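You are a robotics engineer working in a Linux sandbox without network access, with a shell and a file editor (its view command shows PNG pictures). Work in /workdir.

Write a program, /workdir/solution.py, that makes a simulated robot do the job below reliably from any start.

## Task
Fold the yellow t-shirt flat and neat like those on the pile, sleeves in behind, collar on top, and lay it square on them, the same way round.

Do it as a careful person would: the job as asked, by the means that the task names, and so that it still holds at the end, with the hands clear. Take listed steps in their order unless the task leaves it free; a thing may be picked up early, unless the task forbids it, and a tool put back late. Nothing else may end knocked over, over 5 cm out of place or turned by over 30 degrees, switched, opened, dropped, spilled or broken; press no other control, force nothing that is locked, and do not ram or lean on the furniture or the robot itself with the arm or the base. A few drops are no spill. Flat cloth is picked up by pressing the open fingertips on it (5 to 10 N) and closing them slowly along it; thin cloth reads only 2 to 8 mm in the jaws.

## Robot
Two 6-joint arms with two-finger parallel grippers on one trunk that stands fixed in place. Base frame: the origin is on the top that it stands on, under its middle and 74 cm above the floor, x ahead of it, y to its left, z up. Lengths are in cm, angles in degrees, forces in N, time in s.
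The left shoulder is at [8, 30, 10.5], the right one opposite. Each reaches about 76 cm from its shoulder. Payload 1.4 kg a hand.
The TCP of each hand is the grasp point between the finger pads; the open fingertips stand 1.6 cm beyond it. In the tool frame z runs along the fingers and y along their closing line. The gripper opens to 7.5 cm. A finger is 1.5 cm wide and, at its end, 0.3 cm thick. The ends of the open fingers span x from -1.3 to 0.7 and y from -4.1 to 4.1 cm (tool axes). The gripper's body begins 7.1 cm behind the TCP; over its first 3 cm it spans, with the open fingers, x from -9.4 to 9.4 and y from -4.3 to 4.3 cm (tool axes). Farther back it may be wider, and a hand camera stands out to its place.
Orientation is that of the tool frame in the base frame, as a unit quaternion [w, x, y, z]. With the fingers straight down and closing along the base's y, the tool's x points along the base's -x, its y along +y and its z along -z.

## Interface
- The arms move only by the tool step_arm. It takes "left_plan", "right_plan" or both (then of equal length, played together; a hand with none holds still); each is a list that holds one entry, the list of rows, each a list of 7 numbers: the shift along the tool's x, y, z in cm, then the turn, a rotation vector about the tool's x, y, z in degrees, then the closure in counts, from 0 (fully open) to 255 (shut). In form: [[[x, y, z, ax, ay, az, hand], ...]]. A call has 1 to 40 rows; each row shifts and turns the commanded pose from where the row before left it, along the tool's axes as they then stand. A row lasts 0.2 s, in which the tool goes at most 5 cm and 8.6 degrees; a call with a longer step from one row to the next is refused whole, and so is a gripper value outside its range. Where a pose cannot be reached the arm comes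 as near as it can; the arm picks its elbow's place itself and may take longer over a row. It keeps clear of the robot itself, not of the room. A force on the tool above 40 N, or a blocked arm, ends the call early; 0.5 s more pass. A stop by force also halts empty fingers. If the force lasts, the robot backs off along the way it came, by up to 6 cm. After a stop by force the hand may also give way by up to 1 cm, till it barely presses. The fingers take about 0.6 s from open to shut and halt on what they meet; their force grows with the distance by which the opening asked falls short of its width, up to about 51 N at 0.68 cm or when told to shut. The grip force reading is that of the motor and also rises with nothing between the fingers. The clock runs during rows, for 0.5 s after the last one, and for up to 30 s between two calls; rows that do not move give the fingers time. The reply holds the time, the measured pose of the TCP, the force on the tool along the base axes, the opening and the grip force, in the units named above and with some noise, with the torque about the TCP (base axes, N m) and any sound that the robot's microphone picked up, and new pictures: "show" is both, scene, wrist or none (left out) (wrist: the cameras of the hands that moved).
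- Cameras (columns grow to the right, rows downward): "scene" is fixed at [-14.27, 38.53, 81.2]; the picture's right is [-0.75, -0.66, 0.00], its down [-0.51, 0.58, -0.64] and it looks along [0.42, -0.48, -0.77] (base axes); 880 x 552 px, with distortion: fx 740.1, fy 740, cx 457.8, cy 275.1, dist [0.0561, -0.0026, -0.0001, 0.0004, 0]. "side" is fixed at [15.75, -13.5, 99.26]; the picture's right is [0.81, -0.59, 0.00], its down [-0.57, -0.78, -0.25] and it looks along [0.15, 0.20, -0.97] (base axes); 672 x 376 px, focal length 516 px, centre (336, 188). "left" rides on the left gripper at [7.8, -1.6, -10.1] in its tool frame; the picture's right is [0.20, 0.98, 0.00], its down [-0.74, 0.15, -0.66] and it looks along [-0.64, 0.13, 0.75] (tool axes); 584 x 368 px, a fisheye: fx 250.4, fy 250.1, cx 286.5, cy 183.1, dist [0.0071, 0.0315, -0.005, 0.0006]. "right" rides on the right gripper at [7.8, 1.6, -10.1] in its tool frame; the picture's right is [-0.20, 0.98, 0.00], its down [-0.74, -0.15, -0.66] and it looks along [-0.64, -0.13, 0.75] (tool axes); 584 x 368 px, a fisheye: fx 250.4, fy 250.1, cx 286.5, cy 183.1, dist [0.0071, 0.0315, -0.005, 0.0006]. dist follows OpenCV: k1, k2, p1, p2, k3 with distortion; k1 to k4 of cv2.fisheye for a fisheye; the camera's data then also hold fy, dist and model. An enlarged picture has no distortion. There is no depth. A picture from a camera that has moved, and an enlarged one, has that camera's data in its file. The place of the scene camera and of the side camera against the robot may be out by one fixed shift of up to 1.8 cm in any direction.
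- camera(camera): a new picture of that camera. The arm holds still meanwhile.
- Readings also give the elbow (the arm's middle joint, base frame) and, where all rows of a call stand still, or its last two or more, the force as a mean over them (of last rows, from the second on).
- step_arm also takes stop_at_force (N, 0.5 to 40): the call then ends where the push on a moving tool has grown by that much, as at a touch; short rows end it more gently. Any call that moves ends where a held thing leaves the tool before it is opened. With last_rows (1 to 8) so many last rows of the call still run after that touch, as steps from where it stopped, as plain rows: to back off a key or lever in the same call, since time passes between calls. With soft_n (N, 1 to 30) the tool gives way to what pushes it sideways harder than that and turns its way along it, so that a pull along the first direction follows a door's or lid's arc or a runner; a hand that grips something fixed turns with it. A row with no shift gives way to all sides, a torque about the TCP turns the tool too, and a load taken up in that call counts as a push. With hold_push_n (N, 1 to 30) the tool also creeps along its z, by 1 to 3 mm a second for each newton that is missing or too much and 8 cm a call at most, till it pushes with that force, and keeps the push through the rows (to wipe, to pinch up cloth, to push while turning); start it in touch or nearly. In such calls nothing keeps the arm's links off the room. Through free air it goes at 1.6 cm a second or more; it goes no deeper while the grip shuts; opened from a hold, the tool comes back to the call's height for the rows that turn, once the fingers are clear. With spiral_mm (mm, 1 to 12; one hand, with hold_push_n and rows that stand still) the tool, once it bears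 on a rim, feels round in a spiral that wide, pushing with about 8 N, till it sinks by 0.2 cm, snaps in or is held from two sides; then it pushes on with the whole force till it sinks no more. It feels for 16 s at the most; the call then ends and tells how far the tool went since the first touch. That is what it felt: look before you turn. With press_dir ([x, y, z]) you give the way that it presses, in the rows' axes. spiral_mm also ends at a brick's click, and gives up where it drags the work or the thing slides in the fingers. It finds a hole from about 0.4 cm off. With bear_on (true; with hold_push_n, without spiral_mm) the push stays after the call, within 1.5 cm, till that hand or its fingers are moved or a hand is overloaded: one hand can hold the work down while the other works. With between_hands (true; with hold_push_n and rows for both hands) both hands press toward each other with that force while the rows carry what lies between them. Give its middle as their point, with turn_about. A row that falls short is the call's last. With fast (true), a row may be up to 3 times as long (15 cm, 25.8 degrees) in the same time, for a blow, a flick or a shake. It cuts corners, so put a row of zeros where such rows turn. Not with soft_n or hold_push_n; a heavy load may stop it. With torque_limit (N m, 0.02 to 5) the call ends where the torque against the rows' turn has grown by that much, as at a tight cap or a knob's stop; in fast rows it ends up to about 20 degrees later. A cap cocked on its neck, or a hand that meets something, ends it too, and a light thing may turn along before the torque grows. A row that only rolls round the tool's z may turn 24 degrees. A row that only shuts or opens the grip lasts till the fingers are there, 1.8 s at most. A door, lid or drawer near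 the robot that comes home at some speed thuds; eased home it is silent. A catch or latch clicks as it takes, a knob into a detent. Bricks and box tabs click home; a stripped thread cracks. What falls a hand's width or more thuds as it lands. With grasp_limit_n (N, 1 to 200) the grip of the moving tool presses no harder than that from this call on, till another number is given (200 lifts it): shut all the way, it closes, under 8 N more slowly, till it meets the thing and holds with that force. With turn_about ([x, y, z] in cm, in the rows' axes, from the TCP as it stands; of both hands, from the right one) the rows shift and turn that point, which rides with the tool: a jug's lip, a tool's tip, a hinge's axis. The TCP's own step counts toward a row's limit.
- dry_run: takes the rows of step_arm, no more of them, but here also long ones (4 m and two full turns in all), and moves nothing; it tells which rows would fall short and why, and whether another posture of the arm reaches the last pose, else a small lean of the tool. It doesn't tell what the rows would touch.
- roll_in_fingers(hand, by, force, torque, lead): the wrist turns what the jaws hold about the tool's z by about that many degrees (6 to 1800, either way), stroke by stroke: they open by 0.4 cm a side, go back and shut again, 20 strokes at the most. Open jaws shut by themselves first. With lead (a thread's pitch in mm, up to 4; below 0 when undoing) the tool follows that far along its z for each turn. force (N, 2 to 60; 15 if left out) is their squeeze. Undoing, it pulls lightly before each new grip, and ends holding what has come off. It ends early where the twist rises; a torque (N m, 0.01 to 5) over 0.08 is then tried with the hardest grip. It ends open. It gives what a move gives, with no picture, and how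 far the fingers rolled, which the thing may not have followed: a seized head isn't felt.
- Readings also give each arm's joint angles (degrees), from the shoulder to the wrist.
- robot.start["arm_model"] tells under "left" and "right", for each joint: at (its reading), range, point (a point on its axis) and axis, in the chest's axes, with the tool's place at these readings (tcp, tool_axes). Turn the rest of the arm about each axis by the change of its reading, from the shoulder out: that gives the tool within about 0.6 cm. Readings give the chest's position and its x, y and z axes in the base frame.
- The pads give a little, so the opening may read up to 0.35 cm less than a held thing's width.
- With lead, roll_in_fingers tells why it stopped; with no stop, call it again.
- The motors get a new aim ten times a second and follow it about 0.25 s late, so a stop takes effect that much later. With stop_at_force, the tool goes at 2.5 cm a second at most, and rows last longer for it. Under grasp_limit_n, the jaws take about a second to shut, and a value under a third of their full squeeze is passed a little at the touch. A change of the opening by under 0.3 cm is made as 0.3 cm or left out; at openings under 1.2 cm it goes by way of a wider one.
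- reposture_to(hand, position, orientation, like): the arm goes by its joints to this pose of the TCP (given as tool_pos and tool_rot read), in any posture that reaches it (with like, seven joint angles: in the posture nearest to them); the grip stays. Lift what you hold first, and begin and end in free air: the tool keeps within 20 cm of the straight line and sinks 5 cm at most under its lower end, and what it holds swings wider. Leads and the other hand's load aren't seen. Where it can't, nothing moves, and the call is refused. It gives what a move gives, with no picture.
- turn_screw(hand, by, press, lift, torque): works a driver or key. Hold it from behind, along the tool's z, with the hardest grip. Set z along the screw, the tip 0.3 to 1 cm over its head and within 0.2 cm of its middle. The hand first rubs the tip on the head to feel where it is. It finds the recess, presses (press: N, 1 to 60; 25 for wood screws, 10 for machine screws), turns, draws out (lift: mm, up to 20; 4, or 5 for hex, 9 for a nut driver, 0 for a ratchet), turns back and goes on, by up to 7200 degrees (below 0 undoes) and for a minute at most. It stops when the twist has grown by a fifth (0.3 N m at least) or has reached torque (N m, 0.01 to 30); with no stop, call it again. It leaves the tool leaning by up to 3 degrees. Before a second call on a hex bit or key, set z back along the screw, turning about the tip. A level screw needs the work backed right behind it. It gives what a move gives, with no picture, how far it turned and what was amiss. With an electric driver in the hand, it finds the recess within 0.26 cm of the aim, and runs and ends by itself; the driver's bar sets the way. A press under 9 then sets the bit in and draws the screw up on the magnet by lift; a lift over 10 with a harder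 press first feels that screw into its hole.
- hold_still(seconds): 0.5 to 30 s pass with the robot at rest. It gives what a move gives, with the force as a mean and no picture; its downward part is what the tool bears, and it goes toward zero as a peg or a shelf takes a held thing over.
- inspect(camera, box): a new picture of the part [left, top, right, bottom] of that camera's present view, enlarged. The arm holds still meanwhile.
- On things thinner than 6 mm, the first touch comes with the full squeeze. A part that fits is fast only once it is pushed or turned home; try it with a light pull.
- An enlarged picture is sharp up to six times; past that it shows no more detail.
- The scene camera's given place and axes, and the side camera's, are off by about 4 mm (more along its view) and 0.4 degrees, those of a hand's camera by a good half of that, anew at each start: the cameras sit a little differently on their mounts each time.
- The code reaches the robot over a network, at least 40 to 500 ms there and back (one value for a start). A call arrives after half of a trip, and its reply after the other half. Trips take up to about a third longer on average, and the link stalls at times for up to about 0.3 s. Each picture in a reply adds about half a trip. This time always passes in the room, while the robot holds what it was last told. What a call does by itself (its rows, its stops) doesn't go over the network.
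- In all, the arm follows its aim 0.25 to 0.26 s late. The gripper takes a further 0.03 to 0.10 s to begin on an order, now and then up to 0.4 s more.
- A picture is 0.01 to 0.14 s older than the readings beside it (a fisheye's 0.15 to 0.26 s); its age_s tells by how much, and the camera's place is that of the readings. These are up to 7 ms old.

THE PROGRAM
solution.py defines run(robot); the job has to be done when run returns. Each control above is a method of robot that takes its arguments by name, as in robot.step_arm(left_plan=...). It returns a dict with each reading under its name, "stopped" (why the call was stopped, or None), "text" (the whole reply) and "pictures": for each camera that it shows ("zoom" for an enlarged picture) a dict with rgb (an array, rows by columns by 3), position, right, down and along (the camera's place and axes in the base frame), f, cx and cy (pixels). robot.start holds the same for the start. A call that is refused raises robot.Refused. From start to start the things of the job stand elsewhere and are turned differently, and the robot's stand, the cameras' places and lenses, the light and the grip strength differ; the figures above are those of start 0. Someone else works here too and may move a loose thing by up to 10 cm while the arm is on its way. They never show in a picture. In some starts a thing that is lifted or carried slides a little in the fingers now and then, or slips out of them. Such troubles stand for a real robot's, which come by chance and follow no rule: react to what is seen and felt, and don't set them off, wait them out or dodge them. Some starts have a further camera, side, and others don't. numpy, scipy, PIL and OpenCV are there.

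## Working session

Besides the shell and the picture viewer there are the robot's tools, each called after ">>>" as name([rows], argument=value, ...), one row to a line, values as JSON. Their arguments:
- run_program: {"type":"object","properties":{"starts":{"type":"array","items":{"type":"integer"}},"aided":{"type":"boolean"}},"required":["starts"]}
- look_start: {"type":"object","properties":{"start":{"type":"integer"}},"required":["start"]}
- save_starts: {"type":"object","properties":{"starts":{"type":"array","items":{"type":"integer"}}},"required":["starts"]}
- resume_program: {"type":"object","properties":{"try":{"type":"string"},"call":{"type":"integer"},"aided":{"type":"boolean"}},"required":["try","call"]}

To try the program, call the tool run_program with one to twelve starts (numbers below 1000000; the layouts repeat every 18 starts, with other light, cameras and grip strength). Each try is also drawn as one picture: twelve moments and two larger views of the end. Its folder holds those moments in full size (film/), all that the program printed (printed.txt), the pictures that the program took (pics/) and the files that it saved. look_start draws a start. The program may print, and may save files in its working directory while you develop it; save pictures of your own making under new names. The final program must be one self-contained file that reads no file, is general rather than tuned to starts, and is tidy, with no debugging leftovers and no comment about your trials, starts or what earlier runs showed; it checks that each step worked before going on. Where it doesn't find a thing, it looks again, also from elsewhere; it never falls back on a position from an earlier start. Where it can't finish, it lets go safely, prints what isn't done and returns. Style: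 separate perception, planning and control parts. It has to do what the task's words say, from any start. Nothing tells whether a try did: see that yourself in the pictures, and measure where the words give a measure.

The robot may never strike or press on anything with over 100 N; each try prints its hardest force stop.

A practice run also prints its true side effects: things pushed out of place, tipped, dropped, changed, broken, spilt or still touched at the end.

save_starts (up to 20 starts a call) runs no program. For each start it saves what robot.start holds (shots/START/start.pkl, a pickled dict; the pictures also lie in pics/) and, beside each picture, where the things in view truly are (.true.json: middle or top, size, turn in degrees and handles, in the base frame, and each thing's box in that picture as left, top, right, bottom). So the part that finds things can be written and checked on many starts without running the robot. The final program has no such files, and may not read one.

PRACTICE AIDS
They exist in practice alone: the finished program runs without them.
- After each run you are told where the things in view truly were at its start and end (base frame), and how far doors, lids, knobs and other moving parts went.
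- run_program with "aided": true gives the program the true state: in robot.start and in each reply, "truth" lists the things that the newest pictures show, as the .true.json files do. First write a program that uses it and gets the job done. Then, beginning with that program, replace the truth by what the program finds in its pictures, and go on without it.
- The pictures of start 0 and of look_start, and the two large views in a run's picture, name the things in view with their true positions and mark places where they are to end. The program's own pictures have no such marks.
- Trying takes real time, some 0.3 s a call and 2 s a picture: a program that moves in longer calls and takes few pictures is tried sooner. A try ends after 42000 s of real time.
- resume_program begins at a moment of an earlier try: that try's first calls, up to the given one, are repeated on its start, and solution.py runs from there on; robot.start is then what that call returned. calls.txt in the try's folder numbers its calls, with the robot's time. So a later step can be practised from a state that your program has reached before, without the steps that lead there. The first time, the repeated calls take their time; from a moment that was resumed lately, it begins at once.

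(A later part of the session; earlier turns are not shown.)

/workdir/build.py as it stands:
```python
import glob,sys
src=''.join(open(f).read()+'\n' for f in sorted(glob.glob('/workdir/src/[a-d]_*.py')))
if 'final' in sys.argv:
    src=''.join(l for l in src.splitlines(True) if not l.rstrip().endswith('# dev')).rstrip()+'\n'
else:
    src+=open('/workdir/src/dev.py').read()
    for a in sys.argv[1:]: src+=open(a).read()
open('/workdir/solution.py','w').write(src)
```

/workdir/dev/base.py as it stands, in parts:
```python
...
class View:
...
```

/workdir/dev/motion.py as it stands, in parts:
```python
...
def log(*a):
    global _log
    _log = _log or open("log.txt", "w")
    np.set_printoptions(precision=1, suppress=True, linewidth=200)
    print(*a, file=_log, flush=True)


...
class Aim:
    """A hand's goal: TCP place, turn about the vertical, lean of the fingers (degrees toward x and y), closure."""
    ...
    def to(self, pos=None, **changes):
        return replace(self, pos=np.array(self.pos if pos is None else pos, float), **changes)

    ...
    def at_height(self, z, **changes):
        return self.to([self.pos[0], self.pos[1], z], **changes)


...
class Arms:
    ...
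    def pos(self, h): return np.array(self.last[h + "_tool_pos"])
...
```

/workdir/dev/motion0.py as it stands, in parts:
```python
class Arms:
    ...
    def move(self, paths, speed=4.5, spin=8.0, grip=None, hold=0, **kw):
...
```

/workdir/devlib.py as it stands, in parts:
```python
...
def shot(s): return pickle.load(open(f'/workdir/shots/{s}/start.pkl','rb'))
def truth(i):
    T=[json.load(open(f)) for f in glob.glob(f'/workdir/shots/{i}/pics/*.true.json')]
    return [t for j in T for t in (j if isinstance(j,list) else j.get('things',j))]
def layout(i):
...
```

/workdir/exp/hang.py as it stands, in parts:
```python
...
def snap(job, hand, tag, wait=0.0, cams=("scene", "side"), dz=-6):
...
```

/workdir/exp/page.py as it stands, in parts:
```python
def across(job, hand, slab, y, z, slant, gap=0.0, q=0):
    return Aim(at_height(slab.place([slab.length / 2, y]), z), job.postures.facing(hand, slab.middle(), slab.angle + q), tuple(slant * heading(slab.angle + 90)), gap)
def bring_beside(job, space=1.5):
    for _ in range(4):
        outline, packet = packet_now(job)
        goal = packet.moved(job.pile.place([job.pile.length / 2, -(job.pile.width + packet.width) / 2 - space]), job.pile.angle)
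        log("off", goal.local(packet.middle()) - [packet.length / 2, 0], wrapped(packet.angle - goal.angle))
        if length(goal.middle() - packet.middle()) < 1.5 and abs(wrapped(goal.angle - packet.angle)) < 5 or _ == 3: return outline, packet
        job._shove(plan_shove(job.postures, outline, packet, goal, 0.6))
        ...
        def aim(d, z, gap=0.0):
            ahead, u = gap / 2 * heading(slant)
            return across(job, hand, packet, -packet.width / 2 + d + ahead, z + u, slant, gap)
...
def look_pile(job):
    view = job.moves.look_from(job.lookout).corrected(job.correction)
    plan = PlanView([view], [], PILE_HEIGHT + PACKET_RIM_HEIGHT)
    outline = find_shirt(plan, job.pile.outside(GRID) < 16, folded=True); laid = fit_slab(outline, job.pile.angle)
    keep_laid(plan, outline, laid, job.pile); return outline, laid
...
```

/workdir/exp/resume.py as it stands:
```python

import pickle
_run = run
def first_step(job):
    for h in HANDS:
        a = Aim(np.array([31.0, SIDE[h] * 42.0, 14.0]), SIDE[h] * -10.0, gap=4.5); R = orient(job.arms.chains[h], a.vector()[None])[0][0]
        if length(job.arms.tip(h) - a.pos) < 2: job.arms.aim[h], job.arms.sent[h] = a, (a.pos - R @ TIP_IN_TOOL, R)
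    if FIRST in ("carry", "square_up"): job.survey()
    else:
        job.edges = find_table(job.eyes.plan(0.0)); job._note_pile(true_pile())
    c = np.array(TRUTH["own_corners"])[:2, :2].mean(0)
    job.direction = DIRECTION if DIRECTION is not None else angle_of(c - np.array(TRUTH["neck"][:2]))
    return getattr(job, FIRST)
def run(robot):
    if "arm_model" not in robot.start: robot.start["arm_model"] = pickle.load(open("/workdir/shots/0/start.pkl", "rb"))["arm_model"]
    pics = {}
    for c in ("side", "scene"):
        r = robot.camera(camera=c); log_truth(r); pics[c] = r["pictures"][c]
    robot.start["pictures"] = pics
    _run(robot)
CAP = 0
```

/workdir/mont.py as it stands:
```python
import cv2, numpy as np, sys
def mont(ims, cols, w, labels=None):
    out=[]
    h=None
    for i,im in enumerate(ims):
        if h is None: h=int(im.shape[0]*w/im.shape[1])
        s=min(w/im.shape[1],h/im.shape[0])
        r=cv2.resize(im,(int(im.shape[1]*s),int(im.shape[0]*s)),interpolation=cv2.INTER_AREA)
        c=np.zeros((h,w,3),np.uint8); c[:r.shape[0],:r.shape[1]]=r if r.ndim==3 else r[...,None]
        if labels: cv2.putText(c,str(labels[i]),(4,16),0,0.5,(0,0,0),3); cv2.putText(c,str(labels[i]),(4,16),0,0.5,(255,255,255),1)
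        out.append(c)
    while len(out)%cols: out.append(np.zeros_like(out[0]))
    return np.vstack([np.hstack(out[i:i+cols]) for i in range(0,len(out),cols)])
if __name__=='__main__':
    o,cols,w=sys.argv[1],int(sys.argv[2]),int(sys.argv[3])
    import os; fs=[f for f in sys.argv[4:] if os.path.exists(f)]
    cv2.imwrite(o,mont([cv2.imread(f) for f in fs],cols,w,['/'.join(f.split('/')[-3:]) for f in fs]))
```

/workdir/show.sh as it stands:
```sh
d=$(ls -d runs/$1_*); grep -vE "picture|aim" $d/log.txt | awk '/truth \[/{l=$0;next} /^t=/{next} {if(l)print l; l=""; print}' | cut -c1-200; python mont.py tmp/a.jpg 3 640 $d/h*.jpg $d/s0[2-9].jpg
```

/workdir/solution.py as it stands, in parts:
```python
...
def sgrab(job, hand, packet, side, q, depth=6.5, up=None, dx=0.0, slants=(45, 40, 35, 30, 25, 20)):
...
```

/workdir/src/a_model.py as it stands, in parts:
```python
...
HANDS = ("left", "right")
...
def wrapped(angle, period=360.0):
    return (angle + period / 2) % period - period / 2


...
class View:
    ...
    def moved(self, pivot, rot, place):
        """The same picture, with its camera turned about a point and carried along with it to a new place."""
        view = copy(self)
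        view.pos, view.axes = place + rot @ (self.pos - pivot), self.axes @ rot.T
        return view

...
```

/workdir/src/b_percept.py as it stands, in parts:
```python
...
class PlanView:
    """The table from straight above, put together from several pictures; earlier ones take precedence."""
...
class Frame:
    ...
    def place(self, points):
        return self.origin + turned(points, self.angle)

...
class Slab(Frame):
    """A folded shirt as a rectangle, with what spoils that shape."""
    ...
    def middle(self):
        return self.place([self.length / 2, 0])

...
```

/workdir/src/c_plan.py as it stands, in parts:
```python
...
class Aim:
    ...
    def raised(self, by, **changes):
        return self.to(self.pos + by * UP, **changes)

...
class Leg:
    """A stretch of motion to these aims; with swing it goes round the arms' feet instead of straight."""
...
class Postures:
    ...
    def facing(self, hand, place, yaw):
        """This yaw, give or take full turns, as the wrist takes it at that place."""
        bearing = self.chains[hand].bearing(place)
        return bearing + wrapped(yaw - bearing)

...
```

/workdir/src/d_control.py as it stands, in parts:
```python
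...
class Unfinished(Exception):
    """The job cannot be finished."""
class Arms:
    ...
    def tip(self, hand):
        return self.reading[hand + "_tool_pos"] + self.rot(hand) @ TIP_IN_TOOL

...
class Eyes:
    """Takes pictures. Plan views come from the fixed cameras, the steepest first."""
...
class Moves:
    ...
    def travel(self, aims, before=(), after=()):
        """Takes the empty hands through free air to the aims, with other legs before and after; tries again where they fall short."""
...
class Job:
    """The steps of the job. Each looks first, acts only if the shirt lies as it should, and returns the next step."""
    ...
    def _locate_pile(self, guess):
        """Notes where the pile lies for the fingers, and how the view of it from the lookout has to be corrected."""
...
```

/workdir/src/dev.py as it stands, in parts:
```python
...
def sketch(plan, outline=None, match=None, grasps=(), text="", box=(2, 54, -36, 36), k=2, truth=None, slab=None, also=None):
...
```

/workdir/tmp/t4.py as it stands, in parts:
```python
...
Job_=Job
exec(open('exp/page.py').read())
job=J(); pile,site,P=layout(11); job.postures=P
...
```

View /workdir/tmp/a.jpg

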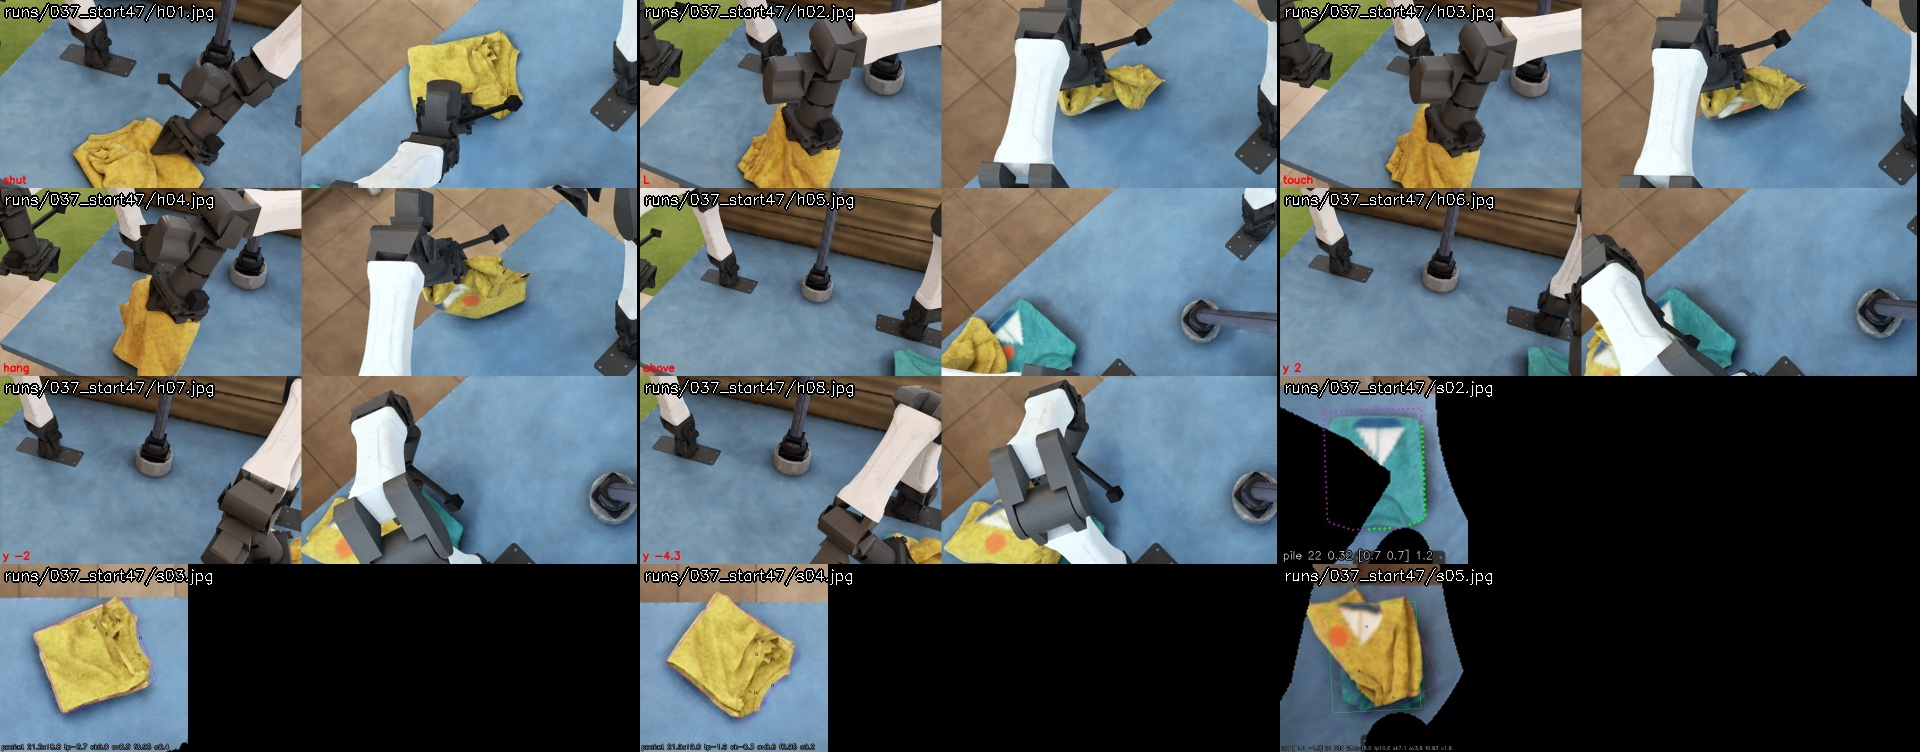

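```bash
cd /workdir && grep -E "ON PILE|slab" runs/036_start47/log.txt | cut -c1-420; awk '/== s07/,0' runs/036_start47/log.txt | grep -E "aim|==" | cut -c1-170 | head -30; grep -E "ON PILE|slab" runs/035_start47/log.txt | cut -c1-420; cat tmp/t3.py
```

```text
   slab [ 35.  -22.2] 110.0 packet 21.2x18.8 tp-2.7 sk0.1 ov0.8 f0.95 c0.4
   slab [22.7  8.4] 16.8 packet 22.4x18.8 tp-2.5 sk-0.7 ov0.7 f0.95 c0.0
   slab [23.1 12.3] 4.4 packet 22.2x18.9 tp-2.7 sk-1.0 ov0.7 f0.95 c0.0
   slab [17.9 29.9] 369.1 laid [ 2.  -3.3] 8 P23 23.0x19.2 tp1.9 sk2.8 ov1.8 f0.89 c-2.0
   ON PILE [[7.3, -8.3], [6.5, 0.6], [11.1, 2.2], [10.5, -1.7], [4.8, -6.3]] {'centre': [30.8, 31.7, 5.1], 'corners': [[18.3, 38.0, 5.6], [20.3, 22.6, 3.4], [42.2, 24.8, 2.7], [37.6, 41.7, 7.9]], 'top_z': 9.2, 'lies_open': 0.28}
   slab [17.9 30.1] 368.9 laid [ 2.1 -3.2] 8 P17 23.2x19.2 tp2.0 sk2.7 ov1.5 f0.85 c-2.0
   ON PILE [[7.3, -8.3], [6.5, 0.6], [11.1, 2.2], [10.6, -1.7], [4.8, -6.3]] {'centre': [30.8, 31.7, 5.0], 'corners': [[18.3, 38.0, 5.6], [20.3, 22.6, 3.3], [42.2, 24.8, 2.8], [38.0, 42.4, 6.6]], 'top_z': 7.9, 'lies_open': 0.28}
   slab [17.6 29.7] 371.9 laid [ 1.7 -2.9] 11 P20 23.2x19.5 tp-0.4 sk2.0 ov1.5 f0.88 c-1.6
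   ON PILE [[7.3, -8.2], [6.3, 0.7], [10.7, 2.5], [10.2, -1.1], [4.6, -5.9]] {'centre': [30.5, 32.2, 5.0], 'corners': [[17.6, 38.6, 5.1], [20.4, 23.0, 3.9], [42.5, 25.7, 3.1], [37.6, 42.6, 6.5]], 'top_z': 7.6, 'lies_open': 0.28}
   slab [17.  31.5] 367.7 laid [ 1.4 -2. ] 6 P19 23.6x20.1 tp-2.6 sk0.6 ov1.3 f0.88 c-1.8
   ON PILE [[6.8, -7.0], [6.1, 2.8], [10.8, 3.9], [9.9, 0.5], [4.0, -3.7]] {'centre': [30.2, 33.1, 5.1], 'corners': [[17.7, 41.1, 5.1], [22.1, 22.6, 3.4], [41.9, 25.7, 4.4], [38.2, 42.7, 6.2]], 'top_z': 7.5, 'lies_open': 0.29}
== s07 laid [ 2.1 -3.2] 8 P17 []
    left aim [28.2 33.8 10.   9.6  0.   0.   7.5] err [-0.9 -0.1  0.7] w 7.5 F [0.1, 0.2, 0.9]
    left aim [24.9 35.4 12.1 36.6  0.   0.   7.5] err [ 0.8  0.1 -0.4] w 7.5 F [1.1, -0.8, -0.8]
    left aim [26.3 30.4 30.3 86.6 45.   0.   0. ] err [-0.4  0.2 -0.9] w 0.0 F [0.8, -2.1, -1.7]
== s08 laid [ 1.7 -2.9] 11 P20 []
    left aim [27.5 31.5 10.1  4.   0.   0.   7.5] err [-0.9  0.   0.5] w 7.46 F [0.2, -0.1, 0.9]
    left aim [25.3 35.2 12.1 -7.5  0.   0.   7.5] err [ 0.8 -0.  -0.4] w 7.46 F [-0.3, -1.7, -1.4]
    left aim [26.3 30.4 30.3 86.6 45.   0.   0. ] err [-0.2  0.4 -0.4] w 0.0 F [1.4, -1.9, -1.3]
== s09 laid [ 1.4 -2. ] 6 P19 []
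   slab [ 35.  -22.2] 110.0 packet 21.2x18.8 tp-2.7 sk0.0 ov0.8 f0.95 c0.4
   slab [16.2  8.3] 19.2 packet 22.3x18.9 tp-2.3 sk-0.2 ov0.6 f0.95 c0.2
   slab [16.3 13. ] 3.9 packet 22.4x19.0 tp-2.9 sk-0.9 ov0.7 f0.95 c0.2
   slab [16.7 34.1] 362.0 laid [ 1.  -0.5] 0 P28 23.0x21.3 tp-3.1 sk7.1 ov3.3 f0.91 c-1.0
   ON PILE [[4.4, -4.8], [7.2, 5.7], [11.4, 5.6], [9.8, 1.2], [2.7, -1.1]] {'centre': [29.1, 34.3, 5.7], 'corners': [[19.3, 42.7, 7.4], [18.8, 24.3, 3.6], [38.4, 25.2, 4.9], [37.0, 41.8, 7.7]], 'top_z': 11.1, 'lies_open': 0.28}
exec(open('devlib.py').read())
for i in range(18):
    pile,site,P=layout(i); hand=nearer_hand(pile.middle())
    def A(y,z,s,gap=0,q=0,slab=pile): return Aim(at_height(slab.place([slab.length/2,y]),z),P.facing(hand,slab.place([11,-10]),slab.angle+q),tuple(s*heading(slab.angle+90)),gap)
    out=[]
    for q in (0,180):
        ok=[s for s in range(0,61,5) if P.strain(hand,[A(-32.4+3.75*np.cos(np.radians(s)),3.75*np.sin(np.radians(s)),s,7.5,q),A(-24.4,2,s,0,q)],True)<20]
        end=[s for s in range(0,61,5) if P.strain(hand,[A(5,5.7,-s,0,q)],True)<20]
        out.append((ok[:1],ok[-1:],end[-1:],P.strains(hand,[A(-16,10.5,0,0,q),A(-9.5,11,-10,0,q)]).round()))
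    print(i,pile.middle(),round(pile.angle),out)
```

```bash
cd /workdir && cat > tmp/t5.py <<'E'
exec(open('devlib.py').read())
ims=[]
for i in (2,5,7,9,12,4):
    st=shot(i)
    class R: 
        start=st
        def camera(camera): return st
    arms=Arms(R); eyes=Eyes(R,arms)
    plan=PlanView([View(st["pictures"][n],sh) for n,sh in eyes.shifts.items()]+[View(st["pictures"][h]) for h in HANDS],[],1.0)
    pile,site,P=layout(i)
    box=(-18,58,0,84) if i!=9 else (-18,58,-84,0)
    ims.append(sketch(plan,also=pile,box=box,k=1.7,text=str(i)))
cv2.imwrite('tmp/a.jpg',np.vstack([np.hstack(ims[:3]),np.hstack(ims[3:])]))
for i in range(18): print(i,{t['name']:t['centre'] for t in truth(i)})
E
python tmp/t5.py
```

```text
0 {'yellow t-shirt': [24.2, 17.5, 3.6], 'folded teal t-shirt': [24.0, 51.3, 3.1], 'folded red t-shirt': [24.2, 52.4, 1.0]}
1 {'yellow t-shirt': [21.8, 1.8, 3.6], 'folded teal t-shirt': [29.3, 37.1, 3.1], 'folded red t-shirt': [29.1, 37.5, 1.0]}
2 {'yellow t-shirt': [18.4, 9.7, 3.6], 'folded teal t-shirt': [22.6, 55.8, 3.1], 'folded red t-shirt': [22.9, 57.0, 1.0]}
3 {'yellow t-shirt': [21.1, 12.8, 3.6], 'folded teal t-shirt': [25.7, 53.1, 3.1], 'folded red t-shirt': [25.5, 54.1, 1.0]}
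4 {'yellow t-shirt': [22.9, 13.6, 3.6], 'folded teal t-shirt': [29.6, 41.6, 3.1], 'folded red t-shirt': [30.3, 41.8, 1.0]}
5 {'yellow t-shirt': [18.6, 6.3, 3.6], 'folded teal t-shirt': [18.0, 56.5, 3.1], 'folded red t-shirt': [18.3, 57.9, 1.0]}
6 {'yellow t-shirt': [27.6, 12.0, 3.6], 'folded teal t-shirt': [22.9, 51.5, 3.1], 'folded red t-shirt': [22.7, 52.2, 1.0]}
7 {'yellow t-shirt': [19.2, 14.5, 3.6], 'folded teal t-shirt': [14.0, 50.5, 3.1], 'folded red t-shirt': [14.6, 50.7, 1.0]}
8 {'yellow t-shirt': [21.7, 1.7, 3.6], 'folded teal t-shirt': [29.6, 50.5, 3.1], 'folded red t-shirt': [29.4, 51.2, 1.0]}
9 {'yellow t-shirt': [20.6, -13.6, 3.6], 'sun cap': [43.0, -64.0, 4.7], 'folded teal t-shirt': [7.5, -55.1, 3.1], 'folded red t-shirt': [7.7, -55.7, 1.0]}
10 {'yellow t-shirt': [18.2, 6.5, 3.6], 'folded teal t-shirt': [24.9, 44.8, 3.1], 'folded red t-shirt': [24.8, 45.5, 1.0]}
11 {'yellow t-shirt': [20.9, -3.6, 3.6], 'folded teal t-shirt': [26.5, 34.2, 3.1], 'folded red t-shirt': [26.5, 35.1, 1.0]}
12 {'yellow t-shirt': [22.8, 16.3, 3.6], 'folded teal t-shirt': [17.7, 57.3, 3.1], 'folded red t-shirt': [17.4, 57.5, 1.0]}
13 {'yellow t-shirt': [25.9, 9.7, 3.6], 'folded teal t-shirt': [30.0, 35.5, 3.1], 'folded red t-shirt': [29.7, 36.1, 1.0]}
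14 {'yellow t-shirt': [27.5, 13.2, 3.6], 'folded teal t-shirt': [21.2, 49.9, 3.1], 'folded red t-shirt': [21.0, 50.1, 1.0]}
15 {'yellow t-shirt': [19.7, 7.1, 3.6], 'folded teal t-shirt': [24.2, 48.2, 3.1], 'folded red t-shirt': [24.0, 48.4, 1.0]}
16 {'yellow t-shirt': [25.1, 10.5, 3.6], 'folded teal t-shirt': [28.2, 37.3, 3.1], 'folded red t-shirt': [28.4, 38.6, 1.0]}
17 {'yellow t-shirt': [16.6, 7.1, 3.6], 'folded teal t-shirt': [24.7, 54.4, 3.1], 'folded red t-shirt': [24.5, 55.1, 1.0]}
```

View /workdir/tmp/a.jpg

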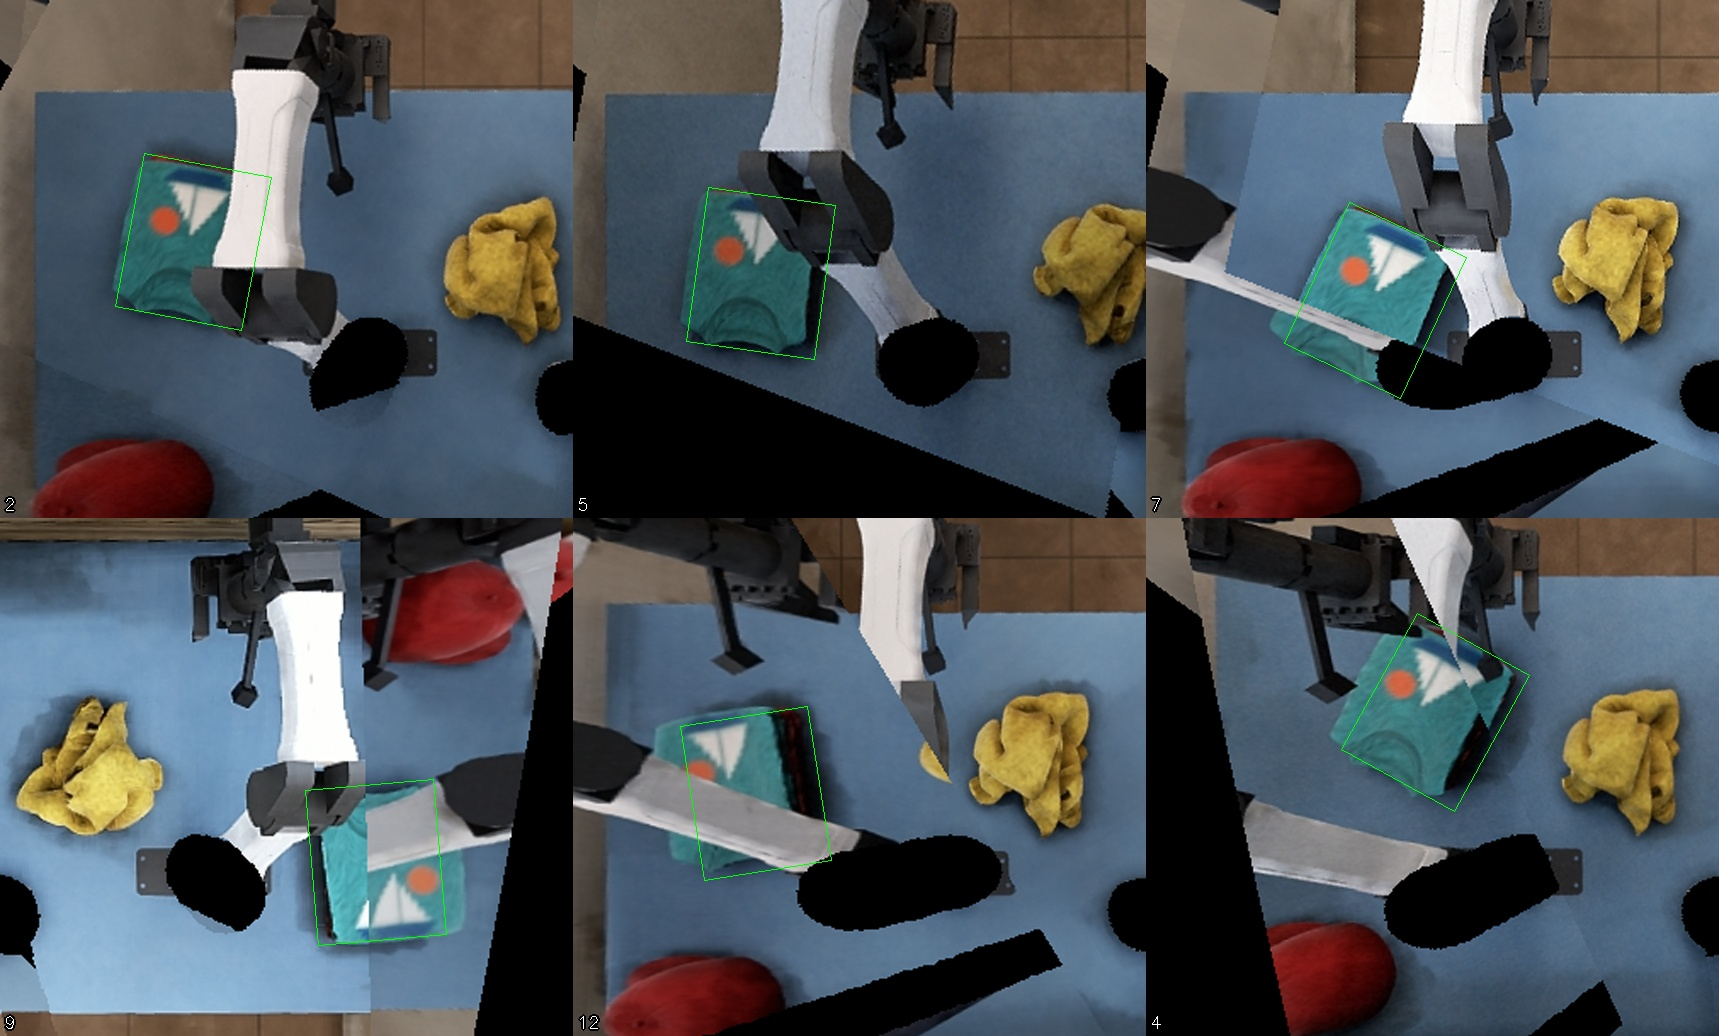

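```bash
cd /workdir && python - <<'E'
s=open('exp/set.py').read()
s=s[:s.index('def e5')]
open('exp/page.py','a').write(s+'''
def nudge(job, hand, start, end, force=5.0):
    A = job.arms
    job.moves.travel({hand: start.raised(8)}, after=[Leg({hand: start.raised(2.5)}, 15)])
    for up in np.arange(1.2, -2.5, -0.4):
        A.move(Leg({hand: start.raised(up)}, 4)); F = A.reading[hand + "_wrist_force"]; log("feel", round(up, 1), A.tip(hand), F)
        if F[2] > force or A.tip(hand)[2] - A.aim[hand].pos[2] > 1.6: break
    p0 = A.tip(hand); want = p0 + end.pos - start.pos; aim = end.raised(up)
    A.move(Leg({hand: aim}, 8, abs(end.yaw - start.yaw) / 35 + 0.4)); log("dragged", A.tip(hand) - p0, "of", end.pos - start.pos, A.reading[hand + "_wrist_force"])
    miss = at_height(want - A.tip(hand), 0.0); aim = aim.to(aim.pos + miss)
    A.move(Leg({hand: aim}, 8)); log("dragged", A.tip(hand) - p0, A.reading[hand + "_wrist_force"])
    snap(job, hand, "drag", cams=("left",))
    A.move(Leg({hand: aim.to(at_height(want, aim.pos[2] + 2))}, 10), Leg({hand: aim.to(at_height(want, aim.pos[2] + 8))}, 20))
def nudge_to(job, hand, laid, goal, spot, q=0, force=5.0):
    P = job.postures; yaw = P.facing(hand, laid.middle(), laid.angle + q)
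    nudge(job, hand, Aim(at_height(laid.place(spot), 4.8), yaw, gap=7.5), Aim(at_height(goal.place(spot), 4.8), yaw + wrapped(goal.angle - laid.angle), gap=7.5), force)
''')
E
cat > exp/set.py <<'E'
def e6(job):
    hand = "left"; job._locate_pile(job.pile); pile = job.pile; P = job.postures
    S = lambda tag: snap(job, hand, tag, cams=("side", "left"), dz=-3)
    job.pile = off = Slab(pile.place([6, 0]), pile.angle)
    outline, packet = bring_beside(job, 1.5); job.pile = pile
    sh = lambda s, d: replace(s, origin=s.place([d, 0]))
    sgrab(job, hand, packet, -1, 0, 7.0, slants=(45, 40, 35, 30, 25, 20, 15, 10)); S("shut")
    job.arms.move(*(Leg({hand: across(job, hand, off, y, z, s)}, 12) for y, z, s in ((-20, 6, 10), (-15, 9.5, 0), (-9.5, 10.5, -15), (-3, 9.5, -30), (2, 7, -35), (4.5, 5.7, -35))))
    S("down")
    job.arms.move(*(Leg({hand: across(job, hand, off, y, z, s, 4.0)}, 12, 0.6) for y, z, s in ((9, 6.6, -25), (14, 6.6, -10), (14, 13, 0))))
    outline, laid = look_pile(job)
    nudge_to(job, hand, laid, laid.moved(pile.middle(), pile.angle), [7.5, 0])
    outline, laid = look_pile(job)
    nudge_to(job, hand, laid, laid.moved(pile.middle(), pile.angle + 35), [11.5, 0])
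    outline, laid = look_pile(job)
    nudge_to(job, hand, laid, laid.moved(pile.middle(), pile.angle), [11.5, 0])
    outline, laid = look_pile(job)
    raise Unfinished("exp")
Job.exp = e6
E
python build.py exp/resume.py exp/hang.py exp/page.py exp/set.py
```

```text
(no output)
```

>>> resume_program(try="032_start47", call=101, aided=true)

```text
start 47: the program ran to its end; ended at 269 s after 80 calls; force stops 0; side effects: none; picture: runs/038_start47/film.png
truly, at the start (base frame, cm): yellow t-shirt middle [20.9, -3.6, 3.6], its own corners (two of the hem, then the upper outer ends) [[21.6, -2.9, 2.4], [21.2, -2.2, 0.1], [18.2, -7.7, 0.1], [20.4, 6.6, 0.1]], the middle of its top edge [14.2, -1.1, 0.5], 18% lying open; folded teal t-shirt middle [26.5, 34.2, 3.1], turned 91.0 degrees; folded red t-shirt middle [26.5, 35.1, 1.0], turned 88.0 degrees
truly, at the end (base frame, cm): yellow t-shirt middle [31.5, 34.3, 5.1], its own corners (two of the hem, then the upper outer ends) [[25.3, 26.2, 4.5], [25.9, 36.8, 4.3], [28.7, 38.0, 5.3], [24.4, 35.6, 5.6]], the middle of its top edge [18.6, 32.0, 4.3], 29% lying open; folded teal t-shirt middle [26.4, 34.6, 3.1], turned 95.0 degrees; folded red t-shirt middle [26.5, 35.1, 1.0], turned 89.0 degrees
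Not done: exp.
```

```bash
cd /workdir && sh show.sh 038 | tail -n +8
```

```text
== s03 packet []
off [ -3.1 -27. ] 108.36186459098383
      truth [[23.8, 13.2, 0.6], [27.8, 5.8, 1.9], [33.1, 6.8, 1.0], [30.5, 8.3, 0.5]] neck [23.1, 9.5, 0.2] open 0.29 top 4.9
   slab [21.7  9.4] 16.6 packet 22.4x18.9 tp-2.5 sk-0.3 ov0.6 f0.95 c-0.2
== s04 packet []
off [-1.3 -2.1] 14.964833395787593
      truth [[24.9, 16.7, 0.6], [27.2, 8.5, 1.5], [32.6, 8.4, 1.0], [30.5, 10.3, 0.5]] neck [23.5, 13.1, 0.2] open 0.29 top 4.8
   slab [22.1 13.3] 4.5 packet 22.5x19.0 tp-2.7 sk-0.8 ov0.6 f0.95 c0.0
== s05 packet []
off [-0.5 -0.5] 2.903848356940671
slant 15 [0. 0. 0. 0.]
      truth [[24.9, 16.7, 0.6], [27.1, 8.5, 1.5], [32.6, 8.4, 0.6], [30.4, 10.3, 0.5]] neck [23.5, 13.1, 0.2] open 0.29 top 4.7
up 0.34706435533217134
      truth [[25.3, 19.6, 1.6], [26.6, 14.9, 1.3], [31.9, 13.6, 0.9], [30.1, 16.4, 0.5]] neck [23.8, 17.8, 1.2] open 0.24 top 5.0
== h 1 shut tip [33.4 12.   2.2]
      truth pile [26.4, 34.5, 3.1] 95.0
      truth [[25.8, 26.0, 4.4], [27.1, 35.7, 4.7], [31.9, 37.0, 5.1], [29.8, 32.9, 6.1]] neck [23.9, 28.9, 4.3] open 0.24 top 10.0
== h 2 down tip [32.6 39.3  5.9]
      truth [[25.8, 25.8, 4.3], [27.1, 35.6, 4.7], [32.0, 36.7, 5.4], [29.9, 32.6, 6.1]] neck [23.8, 28.7, 4.3] open 0.26 top 7.4
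   slab [22.2 31.2] 364.9 laid [ 5.3 -3.1] 3 P18 20.9x17.9 tp-1.2 sk6.8 ov2.6 f0.90 c-2.4
== s06 laid [ 5.3 -3.1] 3 P18 []
   ON PILE [[10.1, -8.6], [12.2, 1.0], [17.2, 1.7], [14.8, -2.2], [8.4, -5.6]] {'centre': [35.1, 31.8, 4.4], 'corners': [[23.8, 39.1, 5.3], [23.3, 23.2, 3.8], [44.4, 26.7, 2.4], [43.6, 40.7, 4.4]], 't
feel 1.2 [29.6 31.9  6.6] [0.6, 0.6, 2.0]
      truth [[25.8, 25.8, 4.3], [27.1, 35.6, 4.7], [32.0, 36.7, 5.3], [29.8, 32.6, 6.1]] neck [23.8, 28.7, 4.3] open 0.26 top 7.4
feel 0.8 [29.7 31.9  6.2] [-0.8, 0.7, 1.4]
      truth [[25.8, 25.8, 4.3], [27.0, 35.6, 4.7], [32.0, 36.8, 5.2], [29.8, 32.6, 6.0]] neck [23.8, 28.7, 4.3] open 0.26 top 7.4
feel 0.4 [29.7 31.9  5.9] [-1.0, 0.7, 2.1]
      truth [[25.8, 25.8, 4.3], [27.0, 35.6, 4.5], [32.0, 36.8, 5.1], [29.8, 32.7, 5.9]] neck [23.8, 28.7, 4.3] open 0.26 top 7.4
feel -0.0 [29.7 31.9  5.5] [0.7, 1.3, 2.1]
      truth [[25.8, 25.8, 4.3], [27.0, 35.6, 4.5], [32.0, 36.8, 5.0], [29.8, 32.7, 5.7]] neck [23.8, 28.7, 4.3] open 0.26 top 7.4
feel -0.4 [29.7 31.9  5.2] [0.6, 0.2, 4.3]
      truth [[25.8, 25.8, 4.3], [27.0, 35.6, 4.4], [32.0, 36.8, 4.9], [29.8, 32.7, 5.6]] neck [23.8, 28.7, 4.3] open 0.26 top 7.4
feel -0.8 [29.7 31.9  5.1] [0.9, 0.5, 6.5]
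      truth [[25.5, 26.2, 4.5], [26.7, 36.0, 4.3], [31.3, 37.2, 5.2], [28.3, 34.1, 5.6]] neck [22.2, 30.3, 4.3] open 0.27 top 7.2
dragged [-3.4  2.7 -0.4] of [-5.4  3.1  0. ] [4.9, -3.6, 7.6]
      truth [[25.3, 26.3, 4.4], [26.5, 36.2, 4.4], [31.1, 37.3, 5.3], [27.8, 34.4, 5.6]] neck [21.4, 30.8, 4.3] open 0.27 top 7.5
dragged [-4.8  3.4 -0.4] [5.3, -2.8, 6.7]
== h 3 drag tip [24.9 35.3  4.7]
      truth [[25.4, 26.3, 4.5], [26.6, 36.1, 4.4], [31.0, 37.3, 5.4], [27.9, 34.1, 5.9]] neck [21.5, 30.7, 4.3] open 0.27 top 7.6
   slab [19.7 31.4] 367.1 laid [ 3.5 -2.3] 5 P21 22.1x19.3 tp-1.9 sk-1.4 ov1.5 f0.90 c-0.8
== s07 laid [ 3.5 -2.3] 5 P21 []
   ON PILE [[9.7, -8.1], [11.8, 1.6], [16.3, 2.4], [12.9, -0.5], [6.2, -3.4]] {'centre': [33.7, 32.9, 4.6], 'corners': [[21.3, 40.5, 4.5], [21.4, 25.0, 4.4], [43.7, 26.9, 2.0], [41.3, 41.8, 3.6]], 'to
feel 1.2 [31.  32.9  6.6] [-1.2, 0.1, 2.3]
      truth [[25.4, 26.3, 4.5], [26.6, 36.1, 4.4], [31.0, 37.4, 5.2], [27.9, 34.1, 5.9]] neck [21.5, 30.7, 4.3] open 0.27 top 7.5
feel 0.8 [31.1 32.9  6.2] [0.2, 0.4, 1.5]
      truth [[25.4, 26.3, 4.5], [26.6, 36.1, 4.4], [31.0, 37.4, 5.1], [27.9, 34.1, 5.9]] neck [21.5, 30.7, 4.3] open 0.27 top 7.5
feel 0.4 [31.2 32.9  5.9] [-0.1, 0.5, 2.3]
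      truth [[25.4, 26.3, 4.5], [26.5, 36.1, 4.5], [31.0, 37.4, 4.9], [27.9, 34.2, 5.9]] neck [21.5, 30.7, 4.3] open 0.27 top 7.4
feel -0.0 [31.2 32.9  5.5] [0.8, 0.3, 1.6]
      truth [[25.4, 26.3, 4.5], [26.5, 36.1, 4.6], [31.0, 37.4, 4.7], [27.9, 34.2, 5.8]] neck [21.5, 30.7, 4.3] open 0.27 top 7.4
feel -0.4 [31.1 32.9  5.3] [0.1, 0.9, 4.4]
      truth pile [26.4, 34.6, 3.1] 95.0
feel -0.8 [31.2 32.9  5.2] [0.5, 0.2, 6.6]
      truth [[25.4, 26.3, 4.5], [26.2, 36.2, 4.4], [30.7, 37.5, 4.9], [26.9, 34.6, 5.8]] neck [21.2, 31.0, 4.3] open 0.27 top 7.8
dragged [-1.   2.4 -0.1] of [-3.6  2.4  0. ] [5.3, -1.3, 7.9]
      truth [[25.3, 26.3, 4.4], [25.9, 36.3, 4.3], [29.1, 37.7, 5.0], [25.2, 34.7, 5.4]] neck [20.1, 30.8, 4.3] open 0.27 top 8.3
dragged [-3.2  2.7 -0.3] [5.0, -1.9, 6.8]
== h 4 drag tip [27.9 35.5  4.9]
      truth [[25.3, 26.3, 4.4], [25.9, 36.3, 4.4], [29.0, 37.8, 5.5], [25.2, 34.6, 5.7]] neck [20.0, 30.8, 4.3] open 0.28 top 8.2
   slab [18.5 30.4] 375.5 laid [ 3.2 -1.4] 14 P25 24.8x19.2 tp-5.0 sk-1.6 ov0.9 f0.90 c0.2
== s08 laid [ 3.2 -1.4] 14 P25 []
   ON PILE [[9.6, -8.2], [11.1, 1.7], [14.3, 3.0], [10.3, 0.1], [4.7, -3.2]] {'centre': [32.1, 33.9, 5.1], 'corners': [[19.0, 41.1, 4.3], [25.9, 22.0, 2.9], [42.4, 29.7, 4.1], [39.7, 42.8, 2.6]], 'top
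      truth [[25.3, 26.3, 4.4], [25.9, 36.3, 4.4], [29.0, 37.8, 5.4], [25.2, 34.6, 5.7]] neck [20.0, 30.8, 4.3] open 0.28 top 8.2
feel 1.2 [29.5 33.6  6.6] [0.8, 0.1, 1.7]
      truth [[25.3, 26.3, 4.4], [25.9, 36.3, 4.3], [29.0, 37.8, 5.2], [25.2, 34.7, 5.7]] neck [20.0, 30.8, 4.3] open 0.28 top 8.2
feel 0.8 [29.7 33.6  6.2] [-0.1, 0.7, 0.9]
      truth [[25.3, 26.3, 4.4], [25.9, 36.3, 4.3], [29.0, 37.8, 5.0], [25.2, 34.7, 5.6]] neck [20.0, 30.8, 4.3] open 0.28 top 8.1
feel 0.4 [29.7 33.6  5.8] [-0.1, 0.1, 2.4]
      truth [[25.3, 26.3, 4.4], [25.9, 36.3, 4.3], [29.0, 37.8, 4.8], [25.2, 34.7, 5.6]] neck [20.0, 30.8, 4.3] open 0.28 top 8.1
feel -0.0 [29.7 33.6  5.5] [0.0, 0.7, 2.6]
      truth [[25.3, 26.3, 4.4], [25.9, 36.3, 4.3], [29.0, 37.8, 4.7], [25.2, 34.8, 5.6]] neck [20.0, 30.8, 4.3] open 0.28 top 8.1
feel -0.4 [29.7 33.6  5.3] [0.6, 0.6, 4.6]
      truth [[25.3, 26.3, 4.4], [25.9, 36.3, 4.3], [29.0, 37.8, 4.6], [25.3, 34.8, 5.6]] neck [20.0, 30.8, 4.3] open 0.28 top 8.1
feel -0.8 [29.7 33.6  5.1] [0.3, -0.5, 7.9]
      truth [[25.3, 26.3, 4.4], [25.8, 36.5, 4.3], [29.0, 37.9, 4.6], [25.0, 35.0, 5.4]] neck [19.5, 31.1, 4.3] open 0.28 top 8.1
dragged [-1.8  1.  -0.2] of [-3.3  1.5  0. ] [4.2, -2.9, 8.6]
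      truth [[25.3, 26.3, 4.5], [25.7, 36.8, 4.3], [28.7, 38.1, 4.7], [24.4, 35.7, 5.3]] neck [18.6, 32.0, 4.3] open 0.29 top 8.4
dragged [-2.7  1.7 -0.3] [4.1, -3.3, 7.6]
== h 5 drag tip [27.  35.3  4.8]
      truth [[25.3, 26.2, 4.5], [25.9, 36.8, 4.3], [28.7, 38.0, 5.3], [24.4, 35.6, 5.6]] neck [18.6, 32.0, 4.3] open 0.29 top 8.3
   slab [17.2 31.3] 372.0 laid [ 2.5 -1.1] 10 P25 25.5x19.6 tp-4.3 sk-1.5 ov1.2 f0.89 c1.0
== s09 laid [ 2.5 -1.1] 10 P25 []
   ON PILE [[9.6, -8.3], [11.1, 2.2], [14.0, 3.2], [9.5, 1.2], [3.5, -1.9]] {'centre': [31.5, 34.3, 5.1], 'corners': [[17.9, 41.4, 4.7], [24.2, 22.7, 3.8], [41.7, 29.3, 4.1], [39.8, 42.8, 3.9]], 'top_
```

View /workdir/tmp/a.jpg

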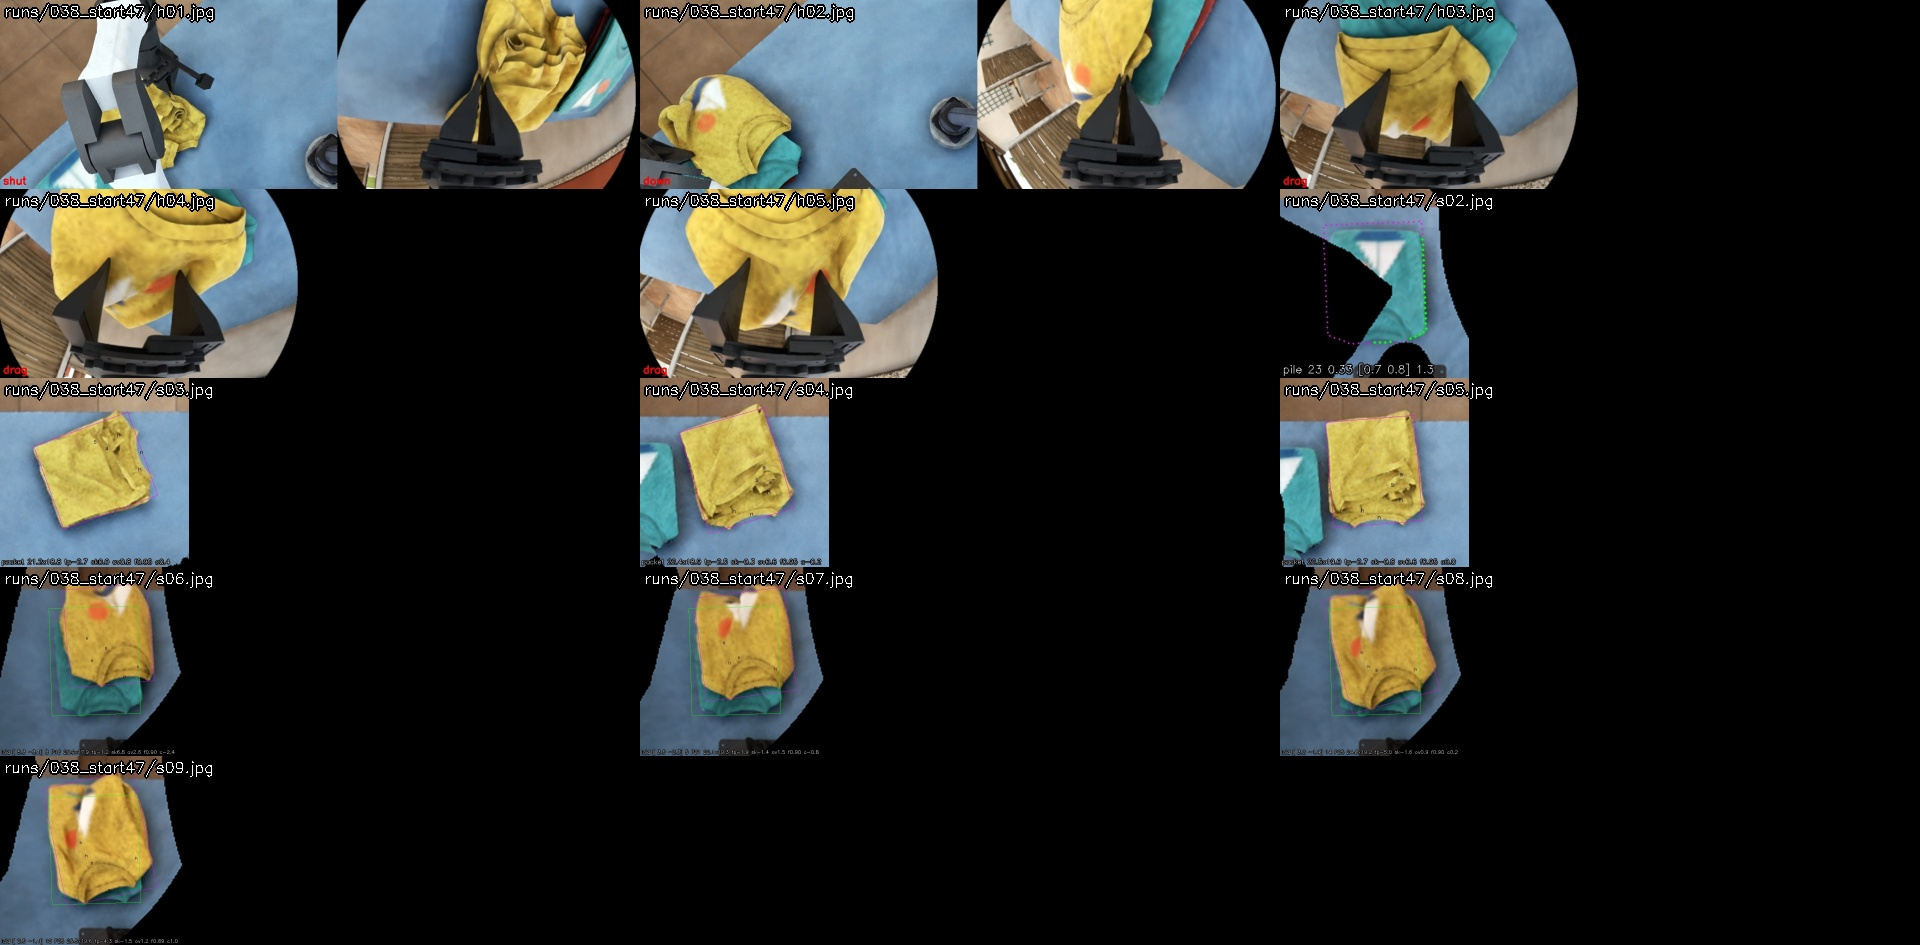

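```bash
cd /workdir && grep -l "ON PILE" runs/*/log.txt; for r in 032 033 034; do ls runs/${r}_*/ | tr '\n' ' '; echo; done; grep -h "laid" runs/0[0-2]*/log.txt runs/03[0-4]*/log.txt | grep slab; python mont.py tmp/a.jpg 3 640 runs/033_*/h*.jpg runs/034_*/h*.jpg $(ls runs/032_*/s*.jpg | tail -1) $(ls runs/034_*/s*.jpg | tail -1)
```

```text
runs/017_start30/log.txt
runs/017_start31/log.txt
runs/017_start32/log.txt
runs/017_start34/log.txt
runs/017_start35/log.txt
runs/017_start37/log.txt
runs/017_start38/log.txt
runs/017_start41/log.txt
runs/029_start26/log.txt
runs/032_start47/log.txt
runs/035_start47/log.txt
runs/036_start47/log.txt
runs/037_start47/log.txt
runs/038_start47/log.txt
calls.txt film.png log.txt printed.txt s01.jpg s01.npz s02.jpg s02.npz s03.jpg s03.npz s04.jpg s04.npz s05.jpg s05.npz s06.jpg s06.npz s07.jpg s07.npz s08.jpg s08.npz s09.jpg s09.npz s10.jpg s10.npz s11.jpg s11.npz s12.jpg s12.npz solution.py 
calls.txt film film.png h01.jpg h02.jpg h03.jpg h04.jpg h05.jpg h06.jpg h07.jpg h08.jpg h09.jpg log.txt pics printed.txt s01.jpg s01.npz solution.py 
calls.txt film film.png h01.jpg h02.jpg h03.jpg h04.jpg h05.jpg h06.jpg h07.jpg h08.jpg h09.jpg log.txt pics printed.txt s01.jpg s01.npz s02.jpg s02.npz solution.py 
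   slab [ 9.7 57.5] 2.4 laid [ 2.3 -1.2] -11 20.4x12.1 tp5.0 sk-5.1 ov3.2 f0.81 c3.2
   slab [21.2 31.8] 17.9 laid [-0.7 -1.5] -0 16.9x14.9 tp-1.2 sk1.8 ov5.7 f0.72 c0.2
   slab [14.1 46.3] 11.5 laid [ 0.1 -1. ] -6 16.4x18.0 tp3.6 sk4.6 ov3.7 f0.88 c1.4
   slab [23.8 39.7] 314.9 laid [ 2.2 -3. ] -35 18.1x18.8 tp6.4 sk-10.8 ov8.5 f0.69 c-1.2
   slab [17.  56.2] 9.3 laid [ 3.2 -0.8] -14 18.8x14.4 tp14.7 sk-4.5 ov5.1 f0.76 c-4.0
   slab [22.5 40. ] 341.4 laid [ 2.3 -1. ] -27 19.2x17.7 tp-2.9 sk-6.1 ov4.8 f0.85 c3.8
   slab [14.8 58.1] 351.0 laid [2.4 0. ] 1 21.2x18.3 tp-1.2 sk3.9 ov1.9 f0.87 c1.2
   slab [ 9.3 61.6] -5.9 laid [3.6 1.8] -1 21.4x17.6 tp5.4 sk-0.6 ov1.2 f0.86 c-0.6
   slab [21.1 49. ] 17.1 laid [4.1 0.8] -4 25.3x16.9 tp3.4 sk0.5 ov1.2 f0.85 c1.0
   slab [19.5 35.5] 8.7 laid [4.5 2. ] 5 P11 24.3x17.3 tp3.8 sk0.2 ov2.7 f0.82 c0.6
   slab [18.1 35. ] 9.4 laid [2.7 1.7] 5 P15 23.5x16.9 tp5.4 sk4.0 ov5.1 f0.83 c0.2
```

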